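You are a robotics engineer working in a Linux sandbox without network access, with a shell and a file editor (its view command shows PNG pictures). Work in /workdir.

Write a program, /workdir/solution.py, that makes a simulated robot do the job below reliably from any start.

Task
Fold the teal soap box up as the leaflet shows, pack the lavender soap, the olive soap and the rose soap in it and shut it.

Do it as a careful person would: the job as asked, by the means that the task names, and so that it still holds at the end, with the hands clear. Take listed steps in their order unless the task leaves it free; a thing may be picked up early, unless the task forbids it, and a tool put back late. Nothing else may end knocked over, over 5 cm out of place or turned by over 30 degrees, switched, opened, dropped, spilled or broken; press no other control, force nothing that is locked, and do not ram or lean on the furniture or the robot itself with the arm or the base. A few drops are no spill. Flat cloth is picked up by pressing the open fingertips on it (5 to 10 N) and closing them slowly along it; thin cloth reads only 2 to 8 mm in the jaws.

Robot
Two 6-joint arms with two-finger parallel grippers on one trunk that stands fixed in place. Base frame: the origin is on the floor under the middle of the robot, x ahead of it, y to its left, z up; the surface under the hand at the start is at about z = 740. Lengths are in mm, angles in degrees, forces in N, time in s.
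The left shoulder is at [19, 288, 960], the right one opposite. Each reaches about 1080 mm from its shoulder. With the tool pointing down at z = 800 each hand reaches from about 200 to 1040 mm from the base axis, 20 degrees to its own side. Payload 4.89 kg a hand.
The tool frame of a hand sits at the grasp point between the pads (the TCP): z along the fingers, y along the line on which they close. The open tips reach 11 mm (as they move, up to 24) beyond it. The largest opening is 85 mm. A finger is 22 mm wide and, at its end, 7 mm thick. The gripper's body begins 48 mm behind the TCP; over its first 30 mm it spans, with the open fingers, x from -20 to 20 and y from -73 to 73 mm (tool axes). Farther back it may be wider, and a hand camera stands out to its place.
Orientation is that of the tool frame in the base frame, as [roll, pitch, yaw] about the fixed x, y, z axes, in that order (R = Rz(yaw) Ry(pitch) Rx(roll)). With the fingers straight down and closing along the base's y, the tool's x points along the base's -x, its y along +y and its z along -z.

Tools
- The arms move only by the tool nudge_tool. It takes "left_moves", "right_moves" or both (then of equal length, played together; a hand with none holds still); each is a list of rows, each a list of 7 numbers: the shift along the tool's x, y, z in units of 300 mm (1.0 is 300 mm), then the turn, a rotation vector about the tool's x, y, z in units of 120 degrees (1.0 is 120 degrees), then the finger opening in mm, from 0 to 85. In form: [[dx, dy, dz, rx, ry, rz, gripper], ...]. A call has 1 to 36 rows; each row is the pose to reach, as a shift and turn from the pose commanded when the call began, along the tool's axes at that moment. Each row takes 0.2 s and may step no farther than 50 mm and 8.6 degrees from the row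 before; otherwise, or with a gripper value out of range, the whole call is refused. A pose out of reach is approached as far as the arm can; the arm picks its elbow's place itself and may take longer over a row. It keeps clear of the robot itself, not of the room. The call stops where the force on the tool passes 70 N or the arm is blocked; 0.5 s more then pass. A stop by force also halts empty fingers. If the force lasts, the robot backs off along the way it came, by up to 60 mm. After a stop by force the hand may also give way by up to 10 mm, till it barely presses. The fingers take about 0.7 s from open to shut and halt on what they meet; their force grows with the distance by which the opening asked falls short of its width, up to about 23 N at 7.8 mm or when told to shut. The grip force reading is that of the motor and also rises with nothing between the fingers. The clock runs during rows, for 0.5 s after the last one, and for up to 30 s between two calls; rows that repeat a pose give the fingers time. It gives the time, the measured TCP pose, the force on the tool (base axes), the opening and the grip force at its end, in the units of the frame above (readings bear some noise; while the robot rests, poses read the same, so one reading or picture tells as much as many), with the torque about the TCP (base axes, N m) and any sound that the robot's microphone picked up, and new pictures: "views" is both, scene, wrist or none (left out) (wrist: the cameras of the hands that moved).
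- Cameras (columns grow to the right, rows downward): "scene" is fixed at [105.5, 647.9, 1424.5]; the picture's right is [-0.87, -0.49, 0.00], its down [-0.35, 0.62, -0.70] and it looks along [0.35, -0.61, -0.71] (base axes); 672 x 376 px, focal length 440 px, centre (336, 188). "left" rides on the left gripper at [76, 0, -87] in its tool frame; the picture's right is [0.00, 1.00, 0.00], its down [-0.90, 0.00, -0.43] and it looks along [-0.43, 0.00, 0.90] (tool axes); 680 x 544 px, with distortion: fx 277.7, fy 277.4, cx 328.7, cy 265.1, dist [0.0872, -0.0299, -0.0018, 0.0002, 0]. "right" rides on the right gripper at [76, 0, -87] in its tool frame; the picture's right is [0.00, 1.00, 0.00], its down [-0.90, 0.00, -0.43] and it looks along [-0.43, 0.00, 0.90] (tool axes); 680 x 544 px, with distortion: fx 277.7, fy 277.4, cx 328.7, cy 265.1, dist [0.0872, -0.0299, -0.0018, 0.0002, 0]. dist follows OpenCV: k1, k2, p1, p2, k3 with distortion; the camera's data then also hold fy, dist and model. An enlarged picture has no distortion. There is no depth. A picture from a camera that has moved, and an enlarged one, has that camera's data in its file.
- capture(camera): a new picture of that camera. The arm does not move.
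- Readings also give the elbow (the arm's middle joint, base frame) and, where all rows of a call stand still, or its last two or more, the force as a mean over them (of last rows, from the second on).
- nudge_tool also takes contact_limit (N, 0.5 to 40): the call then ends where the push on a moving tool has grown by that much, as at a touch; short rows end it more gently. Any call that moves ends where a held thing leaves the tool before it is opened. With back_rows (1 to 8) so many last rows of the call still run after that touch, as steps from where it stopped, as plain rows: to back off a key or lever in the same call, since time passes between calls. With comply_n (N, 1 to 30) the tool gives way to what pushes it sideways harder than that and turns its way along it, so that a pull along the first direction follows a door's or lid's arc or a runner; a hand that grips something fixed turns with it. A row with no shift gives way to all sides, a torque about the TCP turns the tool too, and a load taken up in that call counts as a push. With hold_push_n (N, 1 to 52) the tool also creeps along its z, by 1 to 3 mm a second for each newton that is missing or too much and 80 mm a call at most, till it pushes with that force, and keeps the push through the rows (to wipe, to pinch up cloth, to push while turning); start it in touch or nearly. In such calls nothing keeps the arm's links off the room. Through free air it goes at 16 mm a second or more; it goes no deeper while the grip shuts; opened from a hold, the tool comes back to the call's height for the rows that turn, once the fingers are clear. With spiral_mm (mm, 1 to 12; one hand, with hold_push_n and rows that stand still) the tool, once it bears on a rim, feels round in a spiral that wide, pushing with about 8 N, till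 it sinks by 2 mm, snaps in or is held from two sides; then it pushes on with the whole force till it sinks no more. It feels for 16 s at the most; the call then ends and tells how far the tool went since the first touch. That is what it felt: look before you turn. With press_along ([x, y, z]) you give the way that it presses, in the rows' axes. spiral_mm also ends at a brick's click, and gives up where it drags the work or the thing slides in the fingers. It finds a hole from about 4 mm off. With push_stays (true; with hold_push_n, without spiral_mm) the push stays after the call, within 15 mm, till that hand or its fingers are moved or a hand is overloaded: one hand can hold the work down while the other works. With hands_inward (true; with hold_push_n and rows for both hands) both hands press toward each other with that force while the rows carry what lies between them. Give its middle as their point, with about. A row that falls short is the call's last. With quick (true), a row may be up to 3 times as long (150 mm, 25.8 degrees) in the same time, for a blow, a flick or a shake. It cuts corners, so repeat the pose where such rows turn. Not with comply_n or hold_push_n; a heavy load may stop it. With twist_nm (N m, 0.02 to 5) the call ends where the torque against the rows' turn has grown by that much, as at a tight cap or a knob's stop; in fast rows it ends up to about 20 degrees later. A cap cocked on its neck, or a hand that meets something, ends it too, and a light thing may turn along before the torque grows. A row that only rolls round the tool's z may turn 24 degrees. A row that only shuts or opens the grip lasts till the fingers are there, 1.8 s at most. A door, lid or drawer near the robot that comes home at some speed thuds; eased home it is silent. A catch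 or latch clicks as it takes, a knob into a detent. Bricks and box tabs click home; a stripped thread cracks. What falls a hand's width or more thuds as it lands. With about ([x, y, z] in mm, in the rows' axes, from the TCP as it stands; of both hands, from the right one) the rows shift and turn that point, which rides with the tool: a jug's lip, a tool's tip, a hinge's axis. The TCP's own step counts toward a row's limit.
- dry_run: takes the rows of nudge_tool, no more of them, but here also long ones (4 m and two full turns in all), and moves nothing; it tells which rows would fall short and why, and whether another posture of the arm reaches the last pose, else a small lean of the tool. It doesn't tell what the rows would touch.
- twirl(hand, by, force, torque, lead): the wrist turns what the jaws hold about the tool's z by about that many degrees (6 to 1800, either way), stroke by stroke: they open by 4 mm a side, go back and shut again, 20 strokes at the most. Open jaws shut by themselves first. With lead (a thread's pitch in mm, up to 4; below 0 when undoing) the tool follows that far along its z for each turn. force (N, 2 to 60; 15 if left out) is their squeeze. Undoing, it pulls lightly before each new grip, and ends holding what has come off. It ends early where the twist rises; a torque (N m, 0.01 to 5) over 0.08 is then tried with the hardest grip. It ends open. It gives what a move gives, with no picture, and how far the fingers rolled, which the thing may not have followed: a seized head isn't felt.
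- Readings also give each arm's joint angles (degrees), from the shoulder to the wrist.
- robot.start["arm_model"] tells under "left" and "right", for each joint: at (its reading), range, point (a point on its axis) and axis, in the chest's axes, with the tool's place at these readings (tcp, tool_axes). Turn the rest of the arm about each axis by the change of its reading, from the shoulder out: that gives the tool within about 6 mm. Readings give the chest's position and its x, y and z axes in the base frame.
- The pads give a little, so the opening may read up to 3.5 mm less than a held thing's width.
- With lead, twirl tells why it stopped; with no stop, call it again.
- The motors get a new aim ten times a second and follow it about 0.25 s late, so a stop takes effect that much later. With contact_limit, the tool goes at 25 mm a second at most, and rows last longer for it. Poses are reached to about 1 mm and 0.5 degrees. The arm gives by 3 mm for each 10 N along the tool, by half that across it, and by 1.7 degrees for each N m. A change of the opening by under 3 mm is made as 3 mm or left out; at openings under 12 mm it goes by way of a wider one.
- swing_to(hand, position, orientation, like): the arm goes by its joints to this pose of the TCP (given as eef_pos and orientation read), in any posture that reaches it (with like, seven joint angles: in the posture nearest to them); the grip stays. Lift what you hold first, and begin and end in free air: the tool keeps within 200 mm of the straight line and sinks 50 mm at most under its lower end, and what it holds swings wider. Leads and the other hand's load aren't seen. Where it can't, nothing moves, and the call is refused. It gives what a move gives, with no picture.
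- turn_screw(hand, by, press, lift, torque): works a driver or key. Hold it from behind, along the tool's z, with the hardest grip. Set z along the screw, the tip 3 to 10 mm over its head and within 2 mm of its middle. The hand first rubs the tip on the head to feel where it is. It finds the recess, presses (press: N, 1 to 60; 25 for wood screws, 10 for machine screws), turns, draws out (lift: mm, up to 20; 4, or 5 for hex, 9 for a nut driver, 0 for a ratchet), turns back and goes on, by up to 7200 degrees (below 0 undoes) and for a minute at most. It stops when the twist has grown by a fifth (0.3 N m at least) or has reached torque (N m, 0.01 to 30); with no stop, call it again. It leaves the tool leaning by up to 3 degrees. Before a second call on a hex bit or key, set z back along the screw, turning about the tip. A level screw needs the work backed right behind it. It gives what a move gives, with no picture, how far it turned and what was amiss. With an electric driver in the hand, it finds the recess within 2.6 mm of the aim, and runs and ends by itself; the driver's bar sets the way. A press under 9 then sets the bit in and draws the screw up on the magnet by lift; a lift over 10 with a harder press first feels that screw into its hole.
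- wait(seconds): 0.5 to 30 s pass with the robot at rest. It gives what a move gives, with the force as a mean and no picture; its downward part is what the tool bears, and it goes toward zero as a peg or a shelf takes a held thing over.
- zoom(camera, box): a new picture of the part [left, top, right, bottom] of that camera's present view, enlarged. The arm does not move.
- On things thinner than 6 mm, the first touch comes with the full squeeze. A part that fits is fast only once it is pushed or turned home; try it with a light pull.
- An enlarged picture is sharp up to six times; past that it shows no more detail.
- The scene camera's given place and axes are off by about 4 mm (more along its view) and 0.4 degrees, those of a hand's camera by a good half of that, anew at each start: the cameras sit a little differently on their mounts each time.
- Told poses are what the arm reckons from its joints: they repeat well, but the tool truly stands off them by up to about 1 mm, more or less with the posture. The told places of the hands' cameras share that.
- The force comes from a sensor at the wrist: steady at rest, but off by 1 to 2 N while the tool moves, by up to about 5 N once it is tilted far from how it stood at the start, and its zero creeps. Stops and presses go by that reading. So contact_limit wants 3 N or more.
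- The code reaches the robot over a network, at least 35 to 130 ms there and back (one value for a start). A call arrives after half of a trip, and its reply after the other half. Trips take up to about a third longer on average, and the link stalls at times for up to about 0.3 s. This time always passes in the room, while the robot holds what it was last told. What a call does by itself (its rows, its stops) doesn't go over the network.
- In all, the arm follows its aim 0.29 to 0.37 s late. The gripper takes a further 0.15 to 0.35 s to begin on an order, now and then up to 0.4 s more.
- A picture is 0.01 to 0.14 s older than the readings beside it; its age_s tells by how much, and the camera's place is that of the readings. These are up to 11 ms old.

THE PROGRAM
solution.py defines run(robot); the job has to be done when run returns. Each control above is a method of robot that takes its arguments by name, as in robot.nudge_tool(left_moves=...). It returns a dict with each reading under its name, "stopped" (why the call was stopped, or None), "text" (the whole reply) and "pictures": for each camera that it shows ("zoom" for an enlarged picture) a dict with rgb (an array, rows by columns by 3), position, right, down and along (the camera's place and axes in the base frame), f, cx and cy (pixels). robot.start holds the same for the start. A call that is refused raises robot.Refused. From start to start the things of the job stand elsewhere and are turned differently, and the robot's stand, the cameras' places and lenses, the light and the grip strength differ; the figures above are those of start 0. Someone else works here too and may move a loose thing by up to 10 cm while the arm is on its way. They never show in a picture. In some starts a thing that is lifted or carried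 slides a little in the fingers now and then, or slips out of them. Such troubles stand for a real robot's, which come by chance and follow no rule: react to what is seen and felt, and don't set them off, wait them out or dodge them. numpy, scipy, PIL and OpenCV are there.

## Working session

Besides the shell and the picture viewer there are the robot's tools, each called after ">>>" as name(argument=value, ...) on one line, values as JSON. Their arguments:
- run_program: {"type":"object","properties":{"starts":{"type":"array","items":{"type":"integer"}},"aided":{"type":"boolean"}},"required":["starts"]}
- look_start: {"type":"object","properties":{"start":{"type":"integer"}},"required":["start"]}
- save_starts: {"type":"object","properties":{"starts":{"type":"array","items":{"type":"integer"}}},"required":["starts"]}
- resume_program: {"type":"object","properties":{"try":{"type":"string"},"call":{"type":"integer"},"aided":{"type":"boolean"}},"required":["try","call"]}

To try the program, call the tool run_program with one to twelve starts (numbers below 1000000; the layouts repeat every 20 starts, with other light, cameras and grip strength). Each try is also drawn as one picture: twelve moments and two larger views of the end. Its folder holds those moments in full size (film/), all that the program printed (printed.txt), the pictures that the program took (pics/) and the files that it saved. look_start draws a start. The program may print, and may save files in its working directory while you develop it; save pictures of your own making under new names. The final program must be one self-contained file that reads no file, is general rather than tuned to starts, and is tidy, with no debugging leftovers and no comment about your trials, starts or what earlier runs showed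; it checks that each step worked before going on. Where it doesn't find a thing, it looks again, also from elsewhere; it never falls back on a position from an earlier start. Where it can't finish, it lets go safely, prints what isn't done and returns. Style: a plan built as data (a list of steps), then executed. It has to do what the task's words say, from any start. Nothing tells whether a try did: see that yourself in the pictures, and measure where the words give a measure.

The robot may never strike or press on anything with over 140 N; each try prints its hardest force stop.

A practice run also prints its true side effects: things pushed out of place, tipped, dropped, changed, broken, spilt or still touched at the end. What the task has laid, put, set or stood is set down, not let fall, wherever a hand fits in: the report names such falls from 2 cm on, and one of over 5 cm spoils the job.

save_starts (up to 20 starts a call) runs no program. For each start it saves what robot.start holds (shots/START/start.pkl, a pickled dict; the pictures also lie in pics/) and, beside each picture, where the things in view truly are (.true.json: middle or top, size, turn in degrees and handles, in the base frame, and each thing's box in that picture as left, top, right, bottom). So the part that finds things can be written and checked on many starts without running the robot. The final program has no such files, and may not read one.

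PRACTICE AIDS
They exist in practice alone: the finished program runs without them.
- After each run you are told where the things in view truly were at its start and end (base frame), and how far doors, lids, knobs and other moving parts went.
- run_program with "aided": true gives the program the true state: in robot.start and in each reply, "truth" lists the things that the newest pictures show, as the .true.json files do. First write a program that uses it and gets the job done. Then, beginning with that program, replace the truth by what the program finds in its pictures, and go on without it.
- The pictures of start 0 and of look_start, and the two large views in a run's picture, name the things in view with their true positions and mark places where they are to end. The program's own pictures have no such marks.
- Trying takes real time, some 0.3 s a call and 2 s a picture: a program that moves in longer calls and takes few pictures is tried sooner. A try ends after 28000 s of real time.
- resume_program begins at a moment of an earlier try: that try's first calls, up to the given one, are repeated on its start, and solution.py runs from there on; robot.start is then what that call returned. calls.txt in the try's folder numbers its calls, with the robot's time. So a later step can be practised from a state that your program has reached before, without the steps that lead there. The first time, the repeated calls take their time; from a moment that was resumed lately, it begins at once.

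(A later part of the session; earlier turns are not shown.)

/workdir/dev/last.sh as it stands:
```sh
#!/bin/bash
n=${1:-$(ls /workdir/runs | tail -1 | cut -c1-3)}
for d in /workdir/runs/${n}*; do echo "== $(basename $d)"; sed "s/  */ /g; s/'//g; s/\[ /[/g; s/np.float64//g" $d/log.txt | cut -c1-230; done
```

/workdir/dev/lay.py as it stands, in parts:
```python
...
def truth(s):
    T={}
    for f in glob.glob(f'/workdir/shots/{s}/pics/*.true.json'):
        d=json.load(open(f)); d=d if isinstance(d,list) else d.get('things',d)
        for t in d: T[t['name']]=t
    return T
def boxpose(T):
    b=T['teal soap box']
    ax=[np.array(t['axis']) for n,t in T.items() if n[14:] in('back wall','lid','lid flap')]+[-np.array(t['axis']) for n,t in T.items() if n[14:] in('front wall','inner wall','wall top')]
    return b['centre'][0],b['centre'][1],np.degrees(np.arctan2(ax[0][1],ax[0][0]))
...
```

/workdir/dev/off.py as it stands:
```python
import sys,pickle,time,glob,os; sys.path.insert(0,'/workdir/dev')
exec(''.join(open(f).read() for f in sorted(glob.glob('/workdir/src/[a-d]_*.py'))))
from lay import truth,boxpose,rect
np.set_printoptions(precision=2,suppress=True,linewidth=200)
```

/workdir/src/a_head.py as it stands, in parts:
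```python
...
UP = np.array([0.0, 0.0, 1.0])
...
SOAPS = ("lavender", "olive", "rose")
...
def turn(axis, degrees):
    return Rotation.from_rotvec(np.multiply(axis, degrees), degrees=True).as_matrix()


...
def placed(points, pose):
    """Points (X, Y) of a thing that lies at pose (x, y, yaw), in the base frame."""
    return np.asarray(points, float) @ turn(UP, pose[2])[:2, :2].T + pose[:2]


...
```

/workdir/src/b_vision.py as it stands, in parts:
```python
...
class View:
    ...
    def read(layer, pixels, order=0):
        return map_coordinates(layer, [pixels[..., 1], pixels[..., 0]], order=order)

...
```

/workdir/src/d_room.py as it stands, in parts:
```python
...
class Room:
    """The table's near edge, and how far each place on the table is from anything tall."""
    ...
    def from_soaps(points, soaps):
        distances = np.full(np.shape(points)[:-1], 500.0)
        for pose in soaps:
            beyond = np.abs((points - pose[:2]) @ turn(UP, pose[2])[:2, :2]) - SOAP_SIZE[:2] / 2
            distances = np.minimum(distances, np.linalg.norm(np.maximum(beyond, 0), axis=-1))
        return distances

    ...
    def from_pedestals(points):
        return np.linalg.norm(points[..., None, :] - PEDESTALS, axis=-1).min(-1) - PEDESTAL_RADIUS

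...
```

>>> run_program(starts=[13,17,0], aided=true)

```text
start 13: the program ran to its end; ended at 550 s after 198 calls; force stops 1, the hardest at 70 N; side effects: wr gift box is still touched; picture: runs/035_start13/film.png
truly, at the start (base frame, mm): teal soap box middle [361.0, 157.0, 741.0], turned -19.0 degrees; lavender soap middle [344.0, -122.0, 749.0], turned 81.0 degrees; teal soap box inside top [361.0, 159.0, 743.0], turned -19.0 degrees; olive soap middle [328.0, -266.0, 749.0], turned -106.0 degrees; rose soap middle [539.0, -142.0, 749.0], turned 172.0 degrees; box leaflet middle [724.0, 51.0, 873.0], turned -88.0 degrees; teal soap box right lid wing middle [530.0, 295.0, 741.0], turned to 0.0 degrees (shut 90.0, open 0.0); teal soap box right back ear middle [509.0, 204.0, 741.0], turned to 0.0 degrees (shut 90.0, open 0.0); teal soap box right side middle [478.0, 116.0, 741.0], turned to 0.0 degrees (shut 90.0, open 0.0); teal soap box lid middle [422.0, 330.0, 741.0], turned to 0.0 degrees (shut 90.0, open 0.0); teal soap box back wall middle [392.0, 246.0, 741.0], turned to -0.0 degrees (shut 90.0, open 0.0); teal soap box lid flap middle [450.0, 410.0, 741.0], turned to 0.0 degrees (shut 90.0, open 0.0); teal soap box right front ear middle [446.0, 25.0, 741.0], turned to -0.0 degrees (shut 90.0, open 0.0); teal soap box left lid wing middle [316.0, 371.0, 741.0], turned to 0.0 degrees (shut 90.0, open 0.0)
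truly, at the end (base frame, mm): teal soap box middle [383.0, 114.0, 741.0], turned -27.0 degrees; lavender soap middle [344.0, -122.0, 749.0], turned 81.0 degrees; teal soap box inside top [384.0, 116.0, 743.0], turned -27.0 degrees; olive soap middle [328.0, -266.0, 749.0], turned -106.0 degrees; rose soap middle [539.0, -142.0, 749.0], turned 172.0 degrees; teal soap box front wall middle [341.0, 30.0, 742.0], turned to 0.0 degrees (shut 90.0, open 0.0); teal soap box wall top middle [330.0, 7.0, 742.0], turned to -0.0 degrees (shut 90.0, open 0.0); teal soap box right side middle [475.0, 68.0, 764.0], turned to 86.8 degrees (shut 90.0, open 0.0); teal soap box right front ear middle [438.0, -21.0, 764.0], turned to -12.9 degrees (shut 90.0, open 0.0); teal soap box inner wall middle [318.0, -16.0, 742.0], turned to -0.0 degrees (shut 90.0, open 0.0); teal soap box back wall middle [426.0, 198.0, 741.0], turned to 0.0 degrees (shut 90.0, open 0.0); teal soap box left side middle [272.0, 170.0, 742.0], turned to 0.0 degrees (shut 90.0, open 0.0); teal soap box left front ear middle [229.0, 83.0, 742.0], turned to 0.0 degrees (shut 90.0, open 0.0); teal soap box right back ear middle [522.0, 149.0, 764.0], turned to -12.9 degrees (shut 90.0, open 0.0); teal soap box left back ear middle [314.0, 253.0, 742.0], turned to 0.0 degrees (shut 90.0, open 0.0); teal soap box lid middle [465.0, 278.0, 741.0], turned to -0.0 degrees (shut 90.0, open 0.0)
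truly, parts that move: teal soap box right lid wing turns from 90 (shut) to 0 (open) degrees: 0 at the start, 0 to 0.1 on the way, 0.1 at the end; teal soap box right back ear turns from 90 (shut) to 0 (open) degrees: 0 at the start, -27.9 to 0 on the way, -12.9 at the end; teal soap box right side turns from 90 (shut) to 0 (open) degrees: 0 at the start, 0 to 146.5 on the way, 86.8 at the end; teal soap box lid turns from 90 (shut) to 0 (open) degrees: 0 at the start, 0 to 0 on the way, -0 at the end; teal soap box back wall turns from 90 (shut) to 0 (open) degrees: -0 at the start, -0 to -0 on the way, 0 at the end; teal soap box lid flap turns from 90 (shut) to 0 (open) degrees: 0 at the start, 0 to 0 on the way, 0 at the end; teal soap box right front ear turns from 90 (shut) to 0 (open) degrees: -0 at the start, -27.9 to -0 on the way, -12.9 at the end; teal soap box left lid wing turns from 90 (shut) to 0 (open) degrees: 0 at the start, 0 to 0.1 on the way, 0 at the end
fold the near side up: a move ended early (stopped in row 8 (left hand): the force on the tool passed its limit at 70 N (the readings are from after the stop); the commanded pose is now the measured one)
fold the near side up: the near side rests at 45 degrees
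fold the near side up: the near side rests at 44 degrees
fold the near side up: the near side rests at 45 degrees

start 17: the program ran to its end; ended at 1524 s after 606 calls; force stops 5, the hardest at 70 N; side effects: none; picture: runs/035_start17/film.png
truly, at the start (base frame, mm): teal soap box middle [518.0, 233.0, 741.0], turned 30.0 degrees; lavender soap middle [309.0, 4.0, 749.0], turned 69.0 degrees; teal soap box inside top [517.0, 234.0, 743.0], turned 30.0 degrees; olive soap middle [361.0, -124.0, 749.0], turned 139.0 degrees; rose soap middle [566.0, -22.0, 749.0], turned -113.0 degrees; teal soap box back wall middle [470.0, 314.0, 741.0], turned to -0.0 degrees (shut 90.0, open 0.0); teal soap box right back ear middle [577.0, 376.0, 741.0], turned to 0.0 degrees (shut 90.0, open 0.0); teal soap box lid middle [425.0, 391.0, 741.0], turned to -0.0 degrees (shut 90.0, open 0.0); teal soap box right lid wing middle [522.0, 451.0, 741.0], turned to 0.0 degrees (shut 90.0, open 0.0); teal soap box right side middle [625.0, 296.0, 741.0], turned to 0.0 degrees (shut 90.0, open 0.0); teal soap box left back ear middle [363.0, 251.0, 741.0], turned to 0.0 degrees (shut 90.0, open 0.0); teal soap box left lid wing middle [325.0, 336.0, 741.0], turned to 0.0 degrees (shut 90.0, open 0.0); teal soap box lid flap middle [382.0, 464.0, 741.0], turned to 0.0 degrees (shut 90.0, open 0.0); teal soap box left side middle [411.0, 170.0, 741.0], turned to 0.0 degrees (shut 90.0, open 0.0); teal soap box front wall middle [565.0, 152.0, 741.0], turned to -0.0 degrees (shut 90.0, open 0.0); teal soap box right front ear middle [674.0, 212.0, 741.0], turned to -0.0 degrees (shut 90.0, open 0.0)
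truly, at the end (base frame, mm): teal soap box inside top [497.0, 204.0, 743.0], turned -4.0 degrees; teal soap box wall top middle [491.0, 134.0, 787.0], turned to 87.1 degrees (shut 90.0, open 0.0); teal soap box front wall middle [491.0, 131.0, 764.0], turned to 89.3 degrees (shut 90.0, open 0.0); teal soap box inner wall middle [492.0, 138.0, 765.0], turned to 92.0 degrees (shut 90.0, open 0.0); teal soap box lid middle [497.0, 210.0, 783.0], turned to 95.5 degrees (shut 90.0, open 0.0); teal soap box right lid wing middle [593.0, 201.0, 766.0], turned to 90.6 degrees (shut 90.0, open 0.0); teal soap box left lid wing middle [400.0, 215.0, 766.0], turned to 90.0 degrees (shut 90.0, open 0.0); teal soap box right side middle [598.0, 195.0, 764.0], turned to 89.9 degrees (shut 90.0, open 0.0); teal soap box left side middle [395.0, 210.0, 764.0], turned to 90.2 degrees (shut 90.0, open 0.0); teal soap box back wall middle [502.0, 275.0, 764.0], turned to 87.4 degrees (shut 90.0, open 0.0); box leaflet middle [819.0, 154.0, 873.0], turned -78.0 degrees
truly, parts that move: teal soap box back wall turns from 90 (shut) to 0 (open) degrees: -0 at the start, -0.1 to 90.6 on the way, 87.4 at the end; teal soap box right back ear turns from 90 (shut) to 0 (open) degrees: 0 at the start, -27.9 to 156 on the way, 89.4 at the end; teal soap box lid turns from 90 (shut) to 0 (open) degrees: -0 at the start, -1.3 to 95.5 on the way, 95.5 at the end; teal soap box right lid wing turns from 90 (shut) to 0 (open) degrees: 0 at the start, 0 to 153 on the way, 90.6 at the end; teal soap box right side turns from 90 (shut) to 0 (open) degrees: 0 at the start, 0 to 146.5 on the way, 89.9 at the end; teal soap box left back ear turns from 90 (shut) to 0 (open) degrees: 0 at the start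, -35.4 to 154.2 on the way, 89.4 at the end; teal soap box left lid wing turns from 90 (shut) to 0 (open) degrees: 0 at the start, 0 to 153.8 on the way, 90 at the end; teal soap box lid flap turns from 90 (shut) to 0 (open) degrees: 0 at the start, 0 to 102.7 on the way, 84.1 at the end
fold the near side up: the near side rests at 41 degrees
fold the near side up: the near side rests at 41 degrees

start 0: the program ran to its end; ended at 1246 s after 515 calls; force stops 3, the hardest at 70 N; side effects: none; picture: runs/035_start0/film.png
truly, at the start (base frame, mm): teal soap box middle [487.0, 75.0, 741.0], turned 23.0 degrees; lavender soap middle [477.0, -227.0, 749.0], turned 165.0 degrees; teal soap box inside top [486.0, 77.0, 743.0], turned 23.0 degrees; olive soap middle [619.0, -219.0, 749.0], turned 57.0 degrees; rose soap middle [568.0, -321.0, 749.0], turned 32.0 degrees; teal soap box right side middle [601.0, 123.0, 741.0], turned to 0.0 degrees (shut 90.0, open 0.0); teal soap box right back ear middle [565.0, 209.0, 741.0], turned to 0.0 degrees (shut 90.0, open 0.0); teal soap box back wall middle [450.0, 162.0, 741.0], turned to -0.0 degrees (shut 90.0, open 0.0); teal soap box right front ear middle [638.0, 34.0, 741.0], turned to -0.0 degrees (shut 90.0, open 0.0); teal soap box front wall middle [523.0, -12.0, 741.0], turned to -0.0 degrees (shut 90.0, open 0.0); box leaflet middle [796.0, 81.0, 873.0], turned -85.0 degrees; teal soap box wall top middle [533.0, -36.0, 741.0], turned to -0.0 degrees (shut 90.0, open 0.0); teal soap box right lid wing middle [520.0, 291.0, 741.0], turned to 0.0 degrees (shut 90.0, open 0.0); teal soap box lid middle [416.0, 244.0, 741.0], turned to 0.0 degrees (shut 90.0, open 0.0); teal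 soap box inner wall middle [543.0, -59.0, 741.0], turned to 0.0 degrees (shut 90.0, open 0.0); teal soap box left side middle [372.0, 27.0, 741.0], turned to 0.0 degrees (shut 90.0, open 0.0)
truly, at the end (base frame, mm): teal soap box middle [398.0, 271.0, 741.0], turned 48.0 degrees; lavender soap middle [361.0, 228.0, 752.0], turned 138.0 degrees; teal soap box inside top [396.0, 272.0, 743.0], turned 48.0 degrees; olive soap middle [399.0, 271.0, 752.0], turned 138.0 degrees; rose soap middle [435.0, 314.0, 752.0], turned -42.0 degrees; teal soap box wall top middle [449.0, 225.0, 787.0], turned to 87.4 degrees (shut 90.0, open 0.0); teal soap box lid flap middle [245.0, 408.0, 879.0], turned to 43.6 degrees (shut 90.0, open 0.0); teal soap box front wall middle [451.0, 223.0, 764.0], turned to 89.4 degrees (shut 90.0, open 0.0); teal soap box inner wall middle [446.0, 227.0, 765.0], turned to 91.6 degrees (shut 90.0, open 0.0); teal soap box right front ear middle [497.0, 279.0, 764.0], turned to 89.6 degrees (shut 90.0, open 0.0); teal soap box lid middle [283.0, 374.0, 816.0], turned to -0.1 degrees (shut 90.0, open 0.0); teal soap box right lid wing middle [355.0, 440.0, 831.0], turned to 89.2 degrees (shut 90.0, open 0.0); teal soap box right side middle [466.0, 346.0, 764.0], turned to 89.9 degrees (shut 90.0, open 0.0); teal soap box left lid wing middle [225.0, 296.0, 831.0], turned to 89.9 degrees (shut 90.0, open 0.0); teal soap box left side middle [330.0, 195.0, 764.0], turned to 90.2 degrees (shut 90.0, open 0.0); teal soap box right back ear middle [398.0, 373.0, 764.0], turned to 90.8 degrees (shut 90.0, open 0.0)
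truly, parts that move: teal soap box right side turns from 90 (shut) to 0 (open) degrees: 0 at the start, 0 to 146 on the way, 89.9 at the end; teal soap box right back ear turns from 90 (shut) to 0 (open) degrees: 0 at the start, -27.7 to 155.9 on the way, 90.8 at the end; teal soap box back wall turns from 90 (shut) to 0 (open) degrees: -0 at the start, -0.1 to 90.1 on the way, 42.2 at the end; teal soap box right front ear turns from 90 (shut) to 0 (open) degrees: -0 at the start, -27.7 to 154.7 on the way, 89.6 at the end; teal soap box front wall turns from 90 (shut) to 0 (open) degrees: -0 at the start, -0 to 90.8 on the way, 89.4 at the end; teal soap box wall top turns from 90 (shut) to 0 (open) degrees: -0 at the start, -0 to 98.3 on the way, 87.4 at the end; teal soap box right lid wing turns from 90 (shut) to 0 (open) degrees: 0 at the start, 0 to 150.1 on the way, 89.2 at the end; teal soap box lid turns from 90 (shut) to 0 (open) degrees: 0 at the start, -0.1 to 8.3 on the way, -0.1 at the end
pack the rose soap: the box does not look as expected
pack the rose soap: the box does not look as expected
shut the lid: a move ended early (out of reach)
shut the lid: a move ended early (out of reach)
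shut the lid: a move ended early (out of reach)
shut the lid: a move ended early (out of reach)
```

```bash
cd /workdir && dev/last.sh
```

```text
== 035_start0
0 survey t0.0
1 make_room t14.7
 hold [-0.4 -35. 2.6] [-3.3 -1.4 11.4]
 hold [-0.1 200.3 2.5] [-1.7 1.4 11. ]
 stopped in row 5 (left hand): the force on the tool passed its limit at 70 N (the readings are from after the [[34.7, 37.5, 0.0, 100.1, 138.1, 90.3, -73.9], [3.4, 15.8, 0.0, 141.0, 156.7, 90.0, -67.8]]
 drag [476. 88. 3.] [0.4 0.7 2.3] [-0.8 0.3 0.8] [-66. 167.7 2.6] [30. -44. 2.8]
 got [487.1 77.2 22.4] [4. 65.2]
 hold [1.2 -34.4 2.5] [-2.3 -0.8 11.4]
 hold [-0.1 199.8 2.6] [-1.9 1.7 11. ]
 stopped in row 4 (left hand): the force on the tool passed its limit at 70 N (the readings are from after the [[34.7, 37.7, 0.0, 99.7, 138.0, 90.2, -74.4], [3.2, 15.7, 0.0, 140.9, 156.2, 89.9, -67.7]]
 drag [476. 88. 3.] [-1.3 0.2 3.4] [-1.5 -0.3 1.6] [-66.4 168.9 2.4] [31.2 -42.1 2.7]
 got [486.7 77.6 22.1] [3.3 64.6]
 hold [0. -35.5 2.6] [-3.4 -0.9 11. ]
 hold [-0.6 200. 2.6] [-1.5 1.5 11.4]
 drag [476. 88. 3.] [-4. -1.7 10.1] [5.3 -1.4 12.5] [-0.1 199.8 2.7] [3.6 -34.8 2.4]
 got [475.1 86.9 15.6] [0. 47.]
 hold [0.2 -35.6 2.3] [-3.1 -1.6 11.3]
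 hold [0.3 200.5 2.7] [-2. 1.4 10.8]
 stopped in row 5 (left hand): the force on the tool passed its limit at 70 N (the readings are from after the [[36.1, 37.2, 0.0, 100.6, 138.1, 90.4, -64.6], [0.7, 16.6, 0.0, 139.5, 156.0, 90.1, -78.4]]
 drag [476. 88. 3.] [1.1 0.3 1.9] [-0.6 0.1 1.5] [-47.4 191. 3. ] [9.3 -34.9 2.5]
 got [476. 87.2 15.1] [0. 43.7]
 hold [0.6 -34.9 2.4] [-3.4 -1.3 11.1]
 hold [-0. 200.4 2.6] [-2.1 1.1 11.3]
 drag [476. 88. 3.] [-5.6 -0.7 11.9] [5.1 -0. 12.6] [-0.6 200.1 2.3] [2.9 -34.1 2.4]
 got [474.4 87.8 12.6] [0. 31.6]
2 fold_side t171.8
 edge 3.7 floor 0.1 aim -0.9 [11.3 -0.8 0.2]
 arc [8. 2.5 5.9]
 L22 0.96 fs=86/86.5 
3 fold_side t230.2
 edge 3.5 floor -0.1 aim 0.2 [-11. 1. 5.]
 arc [-9. 2.6 7. ]
 L24 0.97 ns=88/87.6 
4 fold_ear t286.3
 L25 0.97 nbe=-16/-15.8 
 L26 0.95 nbe=96/90.5 
5 fold_ear t315.8
 L27 0.95 fbe=-13/-12.6 
 L28 0.96 e[1.8 0.2 0.4] fbe=92/91.2 
6 fold_ear t351.1
 L29 0.88 ffe=-13/-12.6 
 L30 0.92 ffe=89/90.9 
7 fold_ear t392.8
 L31 0.92 e[0.5 1.7 -0.1] nfe=-16/-15.8 
 L32 0.97 nfe=89/90.5 
8 raise_front_wall t427.1
 edge 3.8 floor -0.1 aim -0.1 [-2.4 -13.4 2.8]
 arc [-2.4 -9.6 8.8]
 L35 0.91 FW=52/51.5 
9 tuck_inner_wall t499.0
 L36 0.80 
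 tuck gap 9.2 [0.1 1.3 -1. ]
10 click_tabs t549.9
 text: [heard: click, click]
11 make_room t563.7
 hold [-0.2 -34.7 2.3] [-3.5 -2.2 11.7]
 hold [-2.2 200.1 2.6] [-2.5 1.3 10.5]
 drag [480. 88. 6.] [-6.4 0.2 11.6] [4.2 1.8 12.1] [-0.3 200.5 2.7] [3. -33.8 2.3]
 got [480.4 88.6 9.8] [9.8]
 hold [-1.4 -35.2 2.4] [-3.2 -1.5 11.5]
 hold [0.1 200.1 2.5] [-2.5 0.9 11.3]
 drag [480. 88. 6.] [-6. -0.8 11. ] [4.4 -0.3 11.5] [-0.6 199.6 2.6] [3.1 -34.1 2.4]
 got [479.8 88.6 9.2] [6.4]
 hold [-1.5 -35.9 2.5] [-3.1 -1.7 11.4]
 hold [0.8 200. 2.4] [-2.1 1. 11.2]
 drag [480. 88. 6.] [-5.7 0.1 10.9] [2.7 -1.6 10.8] [-0.4 200. 2.4] [2.3 -34.5 2.6]
 got [480.8 88.7 8.2] [0.]
 hold [-0.5 -34.9 2.5] [-3.2 -1.9 11.3]
 hold [1.1 200.1 2.4] [-1.9 0.5 11. ]
 drag [480. 88. 6.] [-6.2 0.4 11.1] [4.9 0.1 10.9] [-1.3 200.2 2.6] [2.4 -33.6 2.4]
 got [480.3 88.7 7.3] [0.]
12 fold_wing t687.0
 edge 3.9 floor -0.2 aim -0.6 [11.7 1.5 -0.2]
 arc [9. 1. 5.3]
 L51 0.98 fw=89/89.3 
13 fold_wing t747.0
 edge 4.7 floor -0.1 aim 0.8 [-11.3 2.3 5.9]
 arc [-0.3 0. -0.5]
 L53 0.97 nw=2/0.1 
 edge 6.4 floor -0.2 aim 2.4 [-10.9 -1.9 5.2]
 arc [-10.4 0.9 6.8]
 L54 0.97 nw=93/92.3 
14 crease_flap t846.6
 edge 4.6 floor 0.1 aim 0.4 [-2.3 12. 2.4]
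 arc [-2.6 9.5 5.6]
 L56 0.98 flap=45/43.5 
15 raise_back_wall t890.5
 L58 0.88 bw=25/24.9 
 L60 0.94 e[0.5 1.7 -0.1] bw=46/24.9 
16 pack t959.2
 L62 0.94 e[0.4 1.7 -0.1] 
 soap [-314.9 -15.7 69.5]
 grip [478.5 -226.3 166.2] [0. 0. 2.] 68.0 -1.00 [425.7 84.5 96.8]
 held 68.0 [-0.3 -0.5 0.1]
 carried 68.0 [-0.9 -0.5 -0.4] [425.7 84.9 15.7] None
 down 5.21791210884453
 soap [0.4 -3.7 -0.1]
17 pack t999.1
 L68 0.94 e[0.5 1.7 -0.1] 
 soap [-323.5 -100.1 -39.6]
 grip [620.1 -218.2 57.2] [0. 0. 2.] 68.0 -1.00 [482.4 91.2 96.8]
 held 68.0 [-0.4 0.1 -0.4]
 carried 68.0 [-0.1 -0.7 -0.5] [482.5 91.3 35. ] None
 down 8.218055142325625
 L71 0.94 e[0.4 1.9 -0.1] 
 soap [-0.8 -2. 0.8]
18 pack t1041.3
 L74 0.94 e[0.5 1.7 -0.1] 
 soap [-419. 19.5 -64. ]
 grip [569.2 -320.5 -147.2] [0. 0. 2.] 68.0 -1.00 [539. 97.9 -83.2]
 held 68.0 [-0.2 0.1 -0.4]
 carried 70.0 [0.6 -8.7 20. ] [540.5 97.6 44. ] None
 high [539.7 98.4 45.4]
 down 14.61934242705479
 L77 0.03 e[35.5 -73.3 -25.1] 
TROUBLE the box does not look as expected
 soap [-486.6 209.6 -87.1]
 grip [575.1 -328.2 -145.2] [0. 0. 2.] 68.0 -1.00 [495.6 195.6 -238.1]
 held 68.0 [-0.4 -0. -0.5]
 carried 68.4 [0.9 -0.4 0.1] [495.2 195.5 34.3] None
 down 15.717940715593045
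 L86 0.03 e[52. -105.9 -17.5] 
TROUBLE the box does not look as expected
 soap [-121.5 65.7 -16.1]
 grip [481.3 186.8 123.2] [0. 0. 2.] 44.0 -1.00 [508. 152. 123.2]
 held 44.0 [-0.3 -0. -0.5]
 carried 44.0 [-0.2 0.4 -0.9] [508.3 151.8 12.9] None
 down 0.48383898559018235
 soap [-164.7 73. -15.5]
 grip [509.4 153.1 123.9] [0. 0. 2.] 68.0 -1.00 [431.9 315.7 139.4]
 held 68.0 [-0.2 0.3 -0.4]
 carried 68.0 [-0.6 -0.5 -0.3] [431.7 315.8 34.6] None
 down 4.718026535751392
 soap [-0.4 -1.7 0.8]
19 check_soaps t1210.5
 soap [-1.4 -4. 0.9]
 soap [-1.3 -2.9 0.5]
 soap [-0.2 -1.1 1. ]
20 shut t1239.6
 text: ["left hand out of reach, approached as far as the arm can: row 7 (row 7: the arm would meet the robots body; short by 10.0 mm and 2.0 degrees)"]
TROUBLE a move ended early (out of reach)
 text: ["left hand out of reach, approached as far as the arm can: row 1 (row 1: the arm would meet the robots body; short by 9.0 mm and 1.0 degrees)"]
TROUBLE a move ended early (out of reach)
 text: ["left hand out of reach, approached as far as the arm can: row 1 (row 1: the arm would meet the robots body; short by 10.0 mm and 1.0 degrees)"]
TROUBLE a move ended early (out of reach)
 text: ["left hand out of reach, approached as far as the arm can: row 1 (row 1: the arm would meet the robots body; short by 11.0 mm and 2.0 degrees)"]
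TROUBLE a move ended early (out of reach)
end {iw: 91.6, lid: -0.1, wt: 87.4, flap: 43.5, fw: 89.2, FW: 89.4, ffe: 89.6, bw: 42.2, fbe: 90.8, nw: 89.9, nfe: 89.6, nbe: 90.2, ns: 90.2, fs: 89.9}
== 035_start13
0 survey t0.0
1 make_room t15.2
 hold [-0.2 -34.8 2.9] [-1.5 -3.4 11.3]
 hold [0. 199.8 2.9] [-2.1 -0.8 11.3]
 drag [380. 112. -27.] [-5.6 2.2 11.6] [-3.2 3.2 11.6] [-1.1 200.2 2.9] [-0.6 -33. 2.9]
 got [385. 109.5 -27.5] [0. 38.5]
 hold [0. -35.3 2.9] [-1. -3.3 11.1]
 hold [0.5 199.9 2.9] [-2.8 -0.8 11.3]
 drag [380. 112. -27.] [4.8 0.2 10.7] [2.8 -1.7 11. ] [3.1 200.7 3. ] [1.5 -34.6 2.9]
 got [381. 112.9 -26.8] [0. 33.1]
2 fold_side t82.2
 edge 4.5 floor 0.5 aim 0.4 [10.7 0.4 -0.4]
 arc [7.5 2.7 5.2]
 L16 0.96 fs=87/86.9 
3 fold_side t141.0
 stopped in row 8 (left hand): the force on the tool passed its limit at 70 N (the readings are from after the [[23.5, 6.9, 0.0, 156.4, 163.0, 90.0, -93.0]]
TROUBLE a move ended early (stopped in row 8 (left hand): the force on the tool passed its limit at 70 N (the readings are from after the stop); the commanded pose is now the measured one)
 L20 0.93 ns46/0 nfe-13/0 nbe-14/0
 L21 0.94 ns=44/0.0 nfe-14/0 nbe-14/0
 L22 0.94 ns=44/0.0 nfe-14/0 nbe-14/0
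 L23 0.93 ns=44/0.0 nfe-14/0 nbe-14/0
 L24 0.94 ns=45/0.0 nfe-14/-0 nbe-14/0
TROUBLE the near side rests at 45 degrees
 L27 0.94 ns45/0 nfe-13/0 nbe-14/0
 L28 0.94 ns=44/0.0 nfe-14/-0 nbe-14/0
 L29 0.94 ns=44/0.0 nfe-14/-0 nbe-14/0
 L30 0.94 ns=44/0.0 nfe-14/-0 nbe-14/0
 L31 0.93 ns=44/0.0 nfe-14/-0 nbe-14/0
TROUBLE the near side rests at 44 degrees
 L34 0.94 nfe-13/0 nbe-14/0
 edge 5.0 floor 0.4 aim 1.8 [-11. -0.5 6.5]
 arc [-0.4 0.6 0. ]
 L35 0.93 ns=45/0.0 nfe-14/0 nbe-14/0
 L36 0.94 ns=44/0.0 nfe-14/0 nbe-14/0
 L37 0.93 ns=45/0.0 nfe-14/0 nbe-14/0
 L38 0.93 ns=45/0.0 nfe-14/0 nbe-14/0
TROUBLE the near side rests at 45 degrees
end {iw: -0.0, lid: -0.0, wt: -0.0, flap: 0.0, FW: 0.0, fw: 0.1, ffe: -12.9, bw: 0.0, fbe: -12.9, nw: 0.0, nfe: 0.0, nbe: 0.0, ns: 0.0, fs: 86.8}
== 035_start17
0 survey t0.0
1 make_room t14.4
 hold [-0.3 -35.2 2.3] [-3.2 -0.4 10.4]
 hold [-0.2 200.3 2.5] [-1.8 0.9 11.2]
 stopped in row 3 (left hand): the force on the tool passed its limit at 70 N (the readings are from after the [[43.0, 52.3, 0.0, 70.4, 123.3, 90.2, -74.0], [-19.2, 12.9, 0.0, 145.7, 158.5, 90.1, -81.8]]
 drag [468. 216. -9.] [-0.3 0.5 1.4] [-0.9 -0.9 2. ] [-86.2 175.6 2.8] [78.2 13.3 2.8]
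 got [515.1 231.5 30. ] [33.8 68.2]
 hold [0.5 -35. 2.2] [-3.5 -1. 11. ]
 hold [-0.2 200. 2.7] [-1.2 1. 11.1]
 stopped in row 5 (left hand): the force on the tool passed its limit at 70 N (the readings are from after the [[43.3, 51.4, 0.0, 72.4, 124.5, 90.2, -69.8], [-18.8, 13.6, 0.0, 144.7, 158.3, 90.1, -85.9]]
 drag [468. 216. -9.] [-0.3 0. 2.7] [-0.7 0.1 0. ] [-79.8 177.9 2.8] [69.5 8.1 2.8]
 got [509.6 230.1 28.9] [26.5 67.2]
 hold [0.7 -35.4 2.3] [-3.4 -1. 10.6]
 hold [-0.5 200. 2.3] [-1.8 1. 11.4]
 stopped in row 3 (left hand): the force on the tool passed its limit at 70 N (the readings are from after the [[43.1, 51.6, 0.0, 71.9, 123.9, 90.3, -73.1], [-19.3, 12.6, 0.0, 146.4, 159.0, 90.1, -83.0]]
 drag [476. 200. -6.] [-0. 0.2 2.1] [-1.6 -1.3 2.2] [-97.2 195. 2.7] [55.8 20.9 2.8]
 got [507.5 228.4 28.3] [23.3 66.4]
 hold [0.6 -35. 2.2] [-3.7 -1.1 11.1]
 hold [-0.5 200. 2.4] [-3.4 -0.1 11.4]
 stopped in row 3 (left hand): the force on the tool passed its limit at 70 N (the readings are from after the [[43.2, 51.2, 0.0, 72.7, 124.5, 90.3, -72.6], [-19.1, 12.7, 0.0, 146.2, 158.7, 90.2, -83.6]]
 drag [476. 200. -6.] [-0.9 0.9 0.8] [-0.5 -0.1 0.7] [-97.1 194. 2.8] [53.6 18.2 2.5]
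 got [506.8 227.8 28.1] [22.1 65.8]
 hold [1.1 -34.2 2.3] [-3. -1.1 10.6]
 hold [0.1 200. 2.5] [-1.6 0.6 11.4]
 stopped in row 9 (left hand): the force on the tool passed its limit at 70 N (the readings are from after the [[43.6, 48.5, 0.0, 78.2, 127.3, 90.3, -58.3], [-16.6, 15.8, 0.0, 140.9, 156.7, 90.0, -94.7]]
 drag [476. 200. -6.] [-1.4 0.6 1.6] [-1.2 -0.8 2.3] [-63.2 196.2 2.7] [35. 0.1 2.6]
 got [496.5 219. 24.5] [6.5 56.8]
2 fold_side t166.2
 edge 5.4 floor -0.2 aim 0.6 [12.4 0.2 -0.7]
 arc [9.3 2.9 6. ]
 L22 0.96 fs=87/86.9 
3 fold_side t224.8
 edge 1.5 floor -0.0 aim -0.9 [-11.8 1.6 5.3]
 arc [-0.2 0. -0.1]
 L24 0.94 ns=42/1.8 nfe-14/0 nbe-14/0
 L25 0.93 ns=42/1.8 nfe-14/0 nbe-14/0
 L26 0.92 ns=41/1.8 nfe-14/0 nbe-14/0
 L27 0.94 ns=41/1.8 nfe-14/0 nbe-14/0
TROUBLE the near side rests at 41 degrees
 hold [0.4 -35.3 2.2] [-3.4 -1.2 11. ]
 hold [-0.1 200.1 2.4] [-1.5 0.3 11.4]
 drag [480. 200. -3.] [-5.9 -0.7 11.8] [4.1 3.7 11. ] [-0.4 200.2 2.4] [2.3 -33. 2.3]
 got [480.9 204.8 16. ] [13.5]
 hold [-0.1 -34.8 2.2] [-2.9 -1.2 11.1]
 hold [1.3 199.1 2.6] [-2.2 0.3 11. ]
 drag [480. 200. 0.] [-5.7 -1.2 10.8] [3.6 3.1 12.3] [-1.4 200.3 2.6] [2.4 -33.2 2.4]
 got [478.8 201.8 12.2] [4.1]
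 hold [-2. -35.2 2.5] [-2.5 -1.4 10.5]
 hold [-0.4 200.7 2.4] [-1.3 0.3 11.4]
 drag [480. 200. 0.] [-6.1 -1.1 11.3] [3.1 2.2 11.4] [-0.2 199.7 2.5] [2.1 -33.4 2.2]
 got [479.6 201.8 9.9] [1.9]
 hold [-0.1 -34.5 2.2] [-2.3 -1.2 10.3]
 hold [0.3 200.1 2.4] [-2.2 0.1 11.3]
 drag [472. 208. -6.] [-6.1 -1.6 11.7] [5.6 -0.1 11.4] [-0.4 199.5 2.5] [2.6 -34.6 2.4]
 got [472. 207.4 4.4] [5.1]
 hold [-1.8 -34.4 2.3] [-2.4 -1.8 10.4]
 hold [0.9 198.9 2.6] [-1.9 0.1 11.1]
 drag [472. 200. -6.] [-5.7 -1. 10.5] [3.6 4.2 12.7] [-0.4 200.3 2.7] [1.5 -33.4 2.4]
 got [472.6 202.2 0.6] [0.]
 L44 0.95 ns34/2 nfe-13/0 nbe-14/0
 L45 0.95 ns=36/1.9 nfe-14/0 nbe-14/0
 L46 0.94 ns=39/1.9 nfe-14/0 nbe-14/0
 L47 0.93 ns=40/1.9 nfe-14/0 nbe-14/0
 L48 0.94 ns=41/1.9 nfe-14/0 nbe-14/0
TROUBLE the near side rests at 41 degrees
 L51 0.94 nfe-14/0 nbe-13/0
 edge 4.0 floor -0.1 aim 0.2 [-13.7 1.4 6.6]
 arc [-6.8 1.6 3.8]
 L52 0.96 ns=88/87.8 
4 fold_ear t722.9
 L53 0.96 nbe=-18/-16.8 
 L54 0.94 nbe=97/90.7 
5 fold_ear t753.0
 L55 0.94 fbe=-14/-12.8 
 L56 0.95 fbe=93/90.7 
6 fold_ear t787.2
 L57 0.89 ffe=-14/-12.9 
 L58 0.91 ffe=88/90.5 
7 fold_ear t828.0
 L59 0.91 nfe=-17/-16.8 
 L60 0.95 nfe=89/89.5 
8 raise_front_wall t861.8
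 edge 3.0 floor -0.2 aim -0.6 [0.5 -13.2 4.4]
 arc [-1.3 -9.7 8. ]
 L63 0.92 FW=50/50.8 
9 tuck_inner_wall t935.4
 L64 0.88 e[0.7 -1.7 0.2] 
 tuck gap 9.2 [0.5 3.3 1.3]
10 click_tabs t986.1
 text: [heard: click, click]
11 make_room t999.9
 hold [0.3 -34.6 2.3] [-2.8 -2.7 11.3]
 hold [-1.4 201.7 2.5] [-1.9 -0.2 10.7]
 drag [492. 200. -3.] [-5.7 0.7 11.4] [-5. 0.4 11.2] [-0.4 200.2 2.5] [-1.3 -33.9 2.3]
 got [493.6 200. -3.9] [0.]
12 fold_wing t1032.9
 edge 4.7 floor -0.0 aim -0.2 [12. 2.6 0.1]
 arc [8.2 1.9 5.9]
 L73 0.98 fw=91/91.1 
13 fold_wing t1094.0
 edge 3.4 floor 0.1 aim 0.2 [-10.9 1.7 5.2]
 arc [-0.7 -0.1 0.8]
 L75 0.96 nw=3/0.1 
 edge 5.0 floor 0.1 aim 1.6 [-11.8 0.4 5.8]
 arc [-10.9 1.5 8.3]
 L76 0.99 nw=93/91.6 
14 crease_flap t1195.2
 edge 6.0 floor 0.1 aim 1.5 [-1.9 11.2 1.5]
 arc [-2.2 9. 6.5]
 L78 0.98 flap=47/46.3 
15 raise_back_wall t1237.3
 L80 0.87 e[-0.8 -2.3 -0.2] bw=26/26.9 
 L82 0.90 bw=46/26.9 
16 pack t1306.8
 soap [-214.7 113.8 -16.8]
 grip [310. 2.5 69.1] [0. 0. 2.] 68.0 -1.00 [439. 208.4 85.9]
 held 68.0 [-0.1 0.2 -0.1]
 carried 68.0 [-0.3 -0.6 -0.6] [439. 207.9 58.6] None
 down 6.2187416957497135
 soap [-1.7 -3.1 -0.3]
17 pack t1344.3
 soap [-339. 109.8 53.3]
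 grip [361.8 -125.8 139.1] [0. 0. 2.] 68.0 -1.00 [495.8 204.4 85.9]
 held 68.0 [-0.2 -0.1 0.2]
 carried 68.0 [0. -0.3 -0.2] [495.9 204.7 34.6] None
 down 3.4179121088445754
 soap [-0.4 -2.9 -0.6]
18 pack t1386.7
 soap [-221.9 -30.6 -18.9]
 grip [567.2 -23.7 67. ] [0. 0. 2.] 68.0 -1.00 [552.8 199.9 85.9]
 held 68.0 [-0.3 -0. -0.1]
 carried 68.0 [-0.6 -0.2 -0.3] [552.7 199.3 34.6] None
 down 3.7179693222980177
 soap [-1.8 0.2 -0.3]
19 check_soaps t1425.3
 soap [-2. -2.9 0.2]
 soap [-0.6 -3.2 -0.8]
 soap [-1.8 0.4 -0.5]
20 shut t1454.4
 45 l[2.1 24.2 96. ] F[-1.2 1.7 2. ] r[0.7 -61.1 54.1] F[-2.4 -1.7 18.9] {lid: 44.6, flap: 46.2, bw: 90.6} [496. 203.]
 27 l[2.8 13.3 80.1] F[-0.2 0.6 3.1] r[0.1 -115.5 80.9] F[-0. -0.7 0.1] {lid: 63.0, flap: 46.2, bw: 90.6} [496. 203.]
 tuck l[2.8 14.7 81.7] F[-2. 4.6 8.1] r[-0.3 -71.1 59. ] F[0.5 -4.9 -0.2] {lid: 61.1, flap: 97.3, bw: 89.9} [496. 203.]
 19 l[2.9 11.4 73.3] F[-0.1 2.2 6.1] r[-0.7 -70.9 49.6] F[-0.4 -3.4 0.4] {lid: 70.7, flap: 102.7, bw: 89.8} [496. 203.]
 11 l[2.9 9.8 65.7] F[-1.7 3.8 7.8] r[-0.8 -71.4 49.3] F[-0.3 -4.8 -1.4] {lid: 79.4, flap: 100.6, bw: 89.2} [496. 203.]
 off l[3. 9.1 64.4] F[-0.8 2.8 3.3] r[0.1 -129.2 120.8] F[-0.2 -0.1 -0.3] {lid: 80.7, flap: 95.2, bw: 89.4} [496. 203.]
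 0 l[2.5 7.7 54.8] F[-0.1 1.5 2.7] r[-0.2 -129.2 120.9] F[-0.1 0. -0.3] {lid: 91.0, flap: 88.9, bw: 89.0} [496. 203.]
 L113 0.94 e[0.6 -2.2 -0.1] 
21 press_lid_flush t1504.8
 proud -6.0 l[-1.6 202.4 279.8] F[-0.6 -0.7 0.8] r[-0.1 -43.6 41.9] F[0. -0.1 1.3] {lid: 95.5, flap: 84.1, bw: None} [496. 203.]
 L115 0.94 e[0.8 -2. -0.1] 
done t1524.0
end {iw: 92.0, wt: 87.1, lid: 95.5, flap: 84.1, FW: 89.3, fw: 90.6, ffe: 89.6, bw: 45.2, fbe: 90.6, nw: 90.0, nfe: 89.6, ns: 90.2, fs: 89.9, nbe: 90.5}
```

```bash
cd /workdir
python3 - <<'E'
exec(open('dev/off.py').read())
T=truth(0); print(T['box leaflet'])
o=[]
for s in range(20):
    T=truth(s); L=T['box leaflet']; bp=np.array(boxpose(T) if False else boxpose(s)) if True else 0
    p=placed((160,10),bp); q=(p-L['centre'][:2])@turn(UP,L['yaw'])[:2,:2]
    d=np.linalg.norm(np.maximum(np.abs(q)-np.array(L['size'][:2])/2,0))
    soaps=[np.array([*T[n+' soap']['centre'][:2],T[n+' soap']['yaw']]) for n in SOAPS]
    o.append((s,int(bp[2]),int(d),int(Room.from_soaps(p[None],soaps)[0]),int(Room.from_pedestals(placed((-20,-152),bp)))))
print(o)
E
grep -n "" runs/035_start0/calls.txt | awk '$2>1040 && $2<1085' | tr '\n' ';' | sed 's/[0-9]*://g'
```

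```text
{'name': 'box leaflet', 'centre': [796.0, 81.0, 873.0], 'size': [420.0, 193.0, 265.0], 'yaw': -85.0, 'tilt': 0, 'foot_top_z': [740.0, 1005.0], 'box': [63, 292, 473, 556]}
414 1041.3 s nudge_tool;415 1041.4 s capture;416 1046.0 s nudge_tool;417 1046.0 s capture;418 1046.2 s capture;419 1051.1 s nudge_tool;420 1051.2 s capture;421 1054.7 s nudge_tool;422 1057.7 s nudge_tool;423 1059.6 s nudge_tool;424 1065.1 s nudge_tool;425 1067.5 s nudge_tool;426 1068.6 s nudge_tool;427 1074.2 s nudge_tool;428 1076.3 s nudge_tool;429 1077.4 s nudge_tool;430 1079.4 s nudge_tool;431 1081.1 s nudge_tool;432 1082.7 s nudge_tool;Traceback (most recent call last):
  File "<stdin>", line 5, in <module>
  File "/workdir/dev/lay.py", line 9, in boxpose
    b=T['teal soap box']
      ~^^^^^^^^^^^^^^^^^
TypeError: 'int' object is not subscriptable
```

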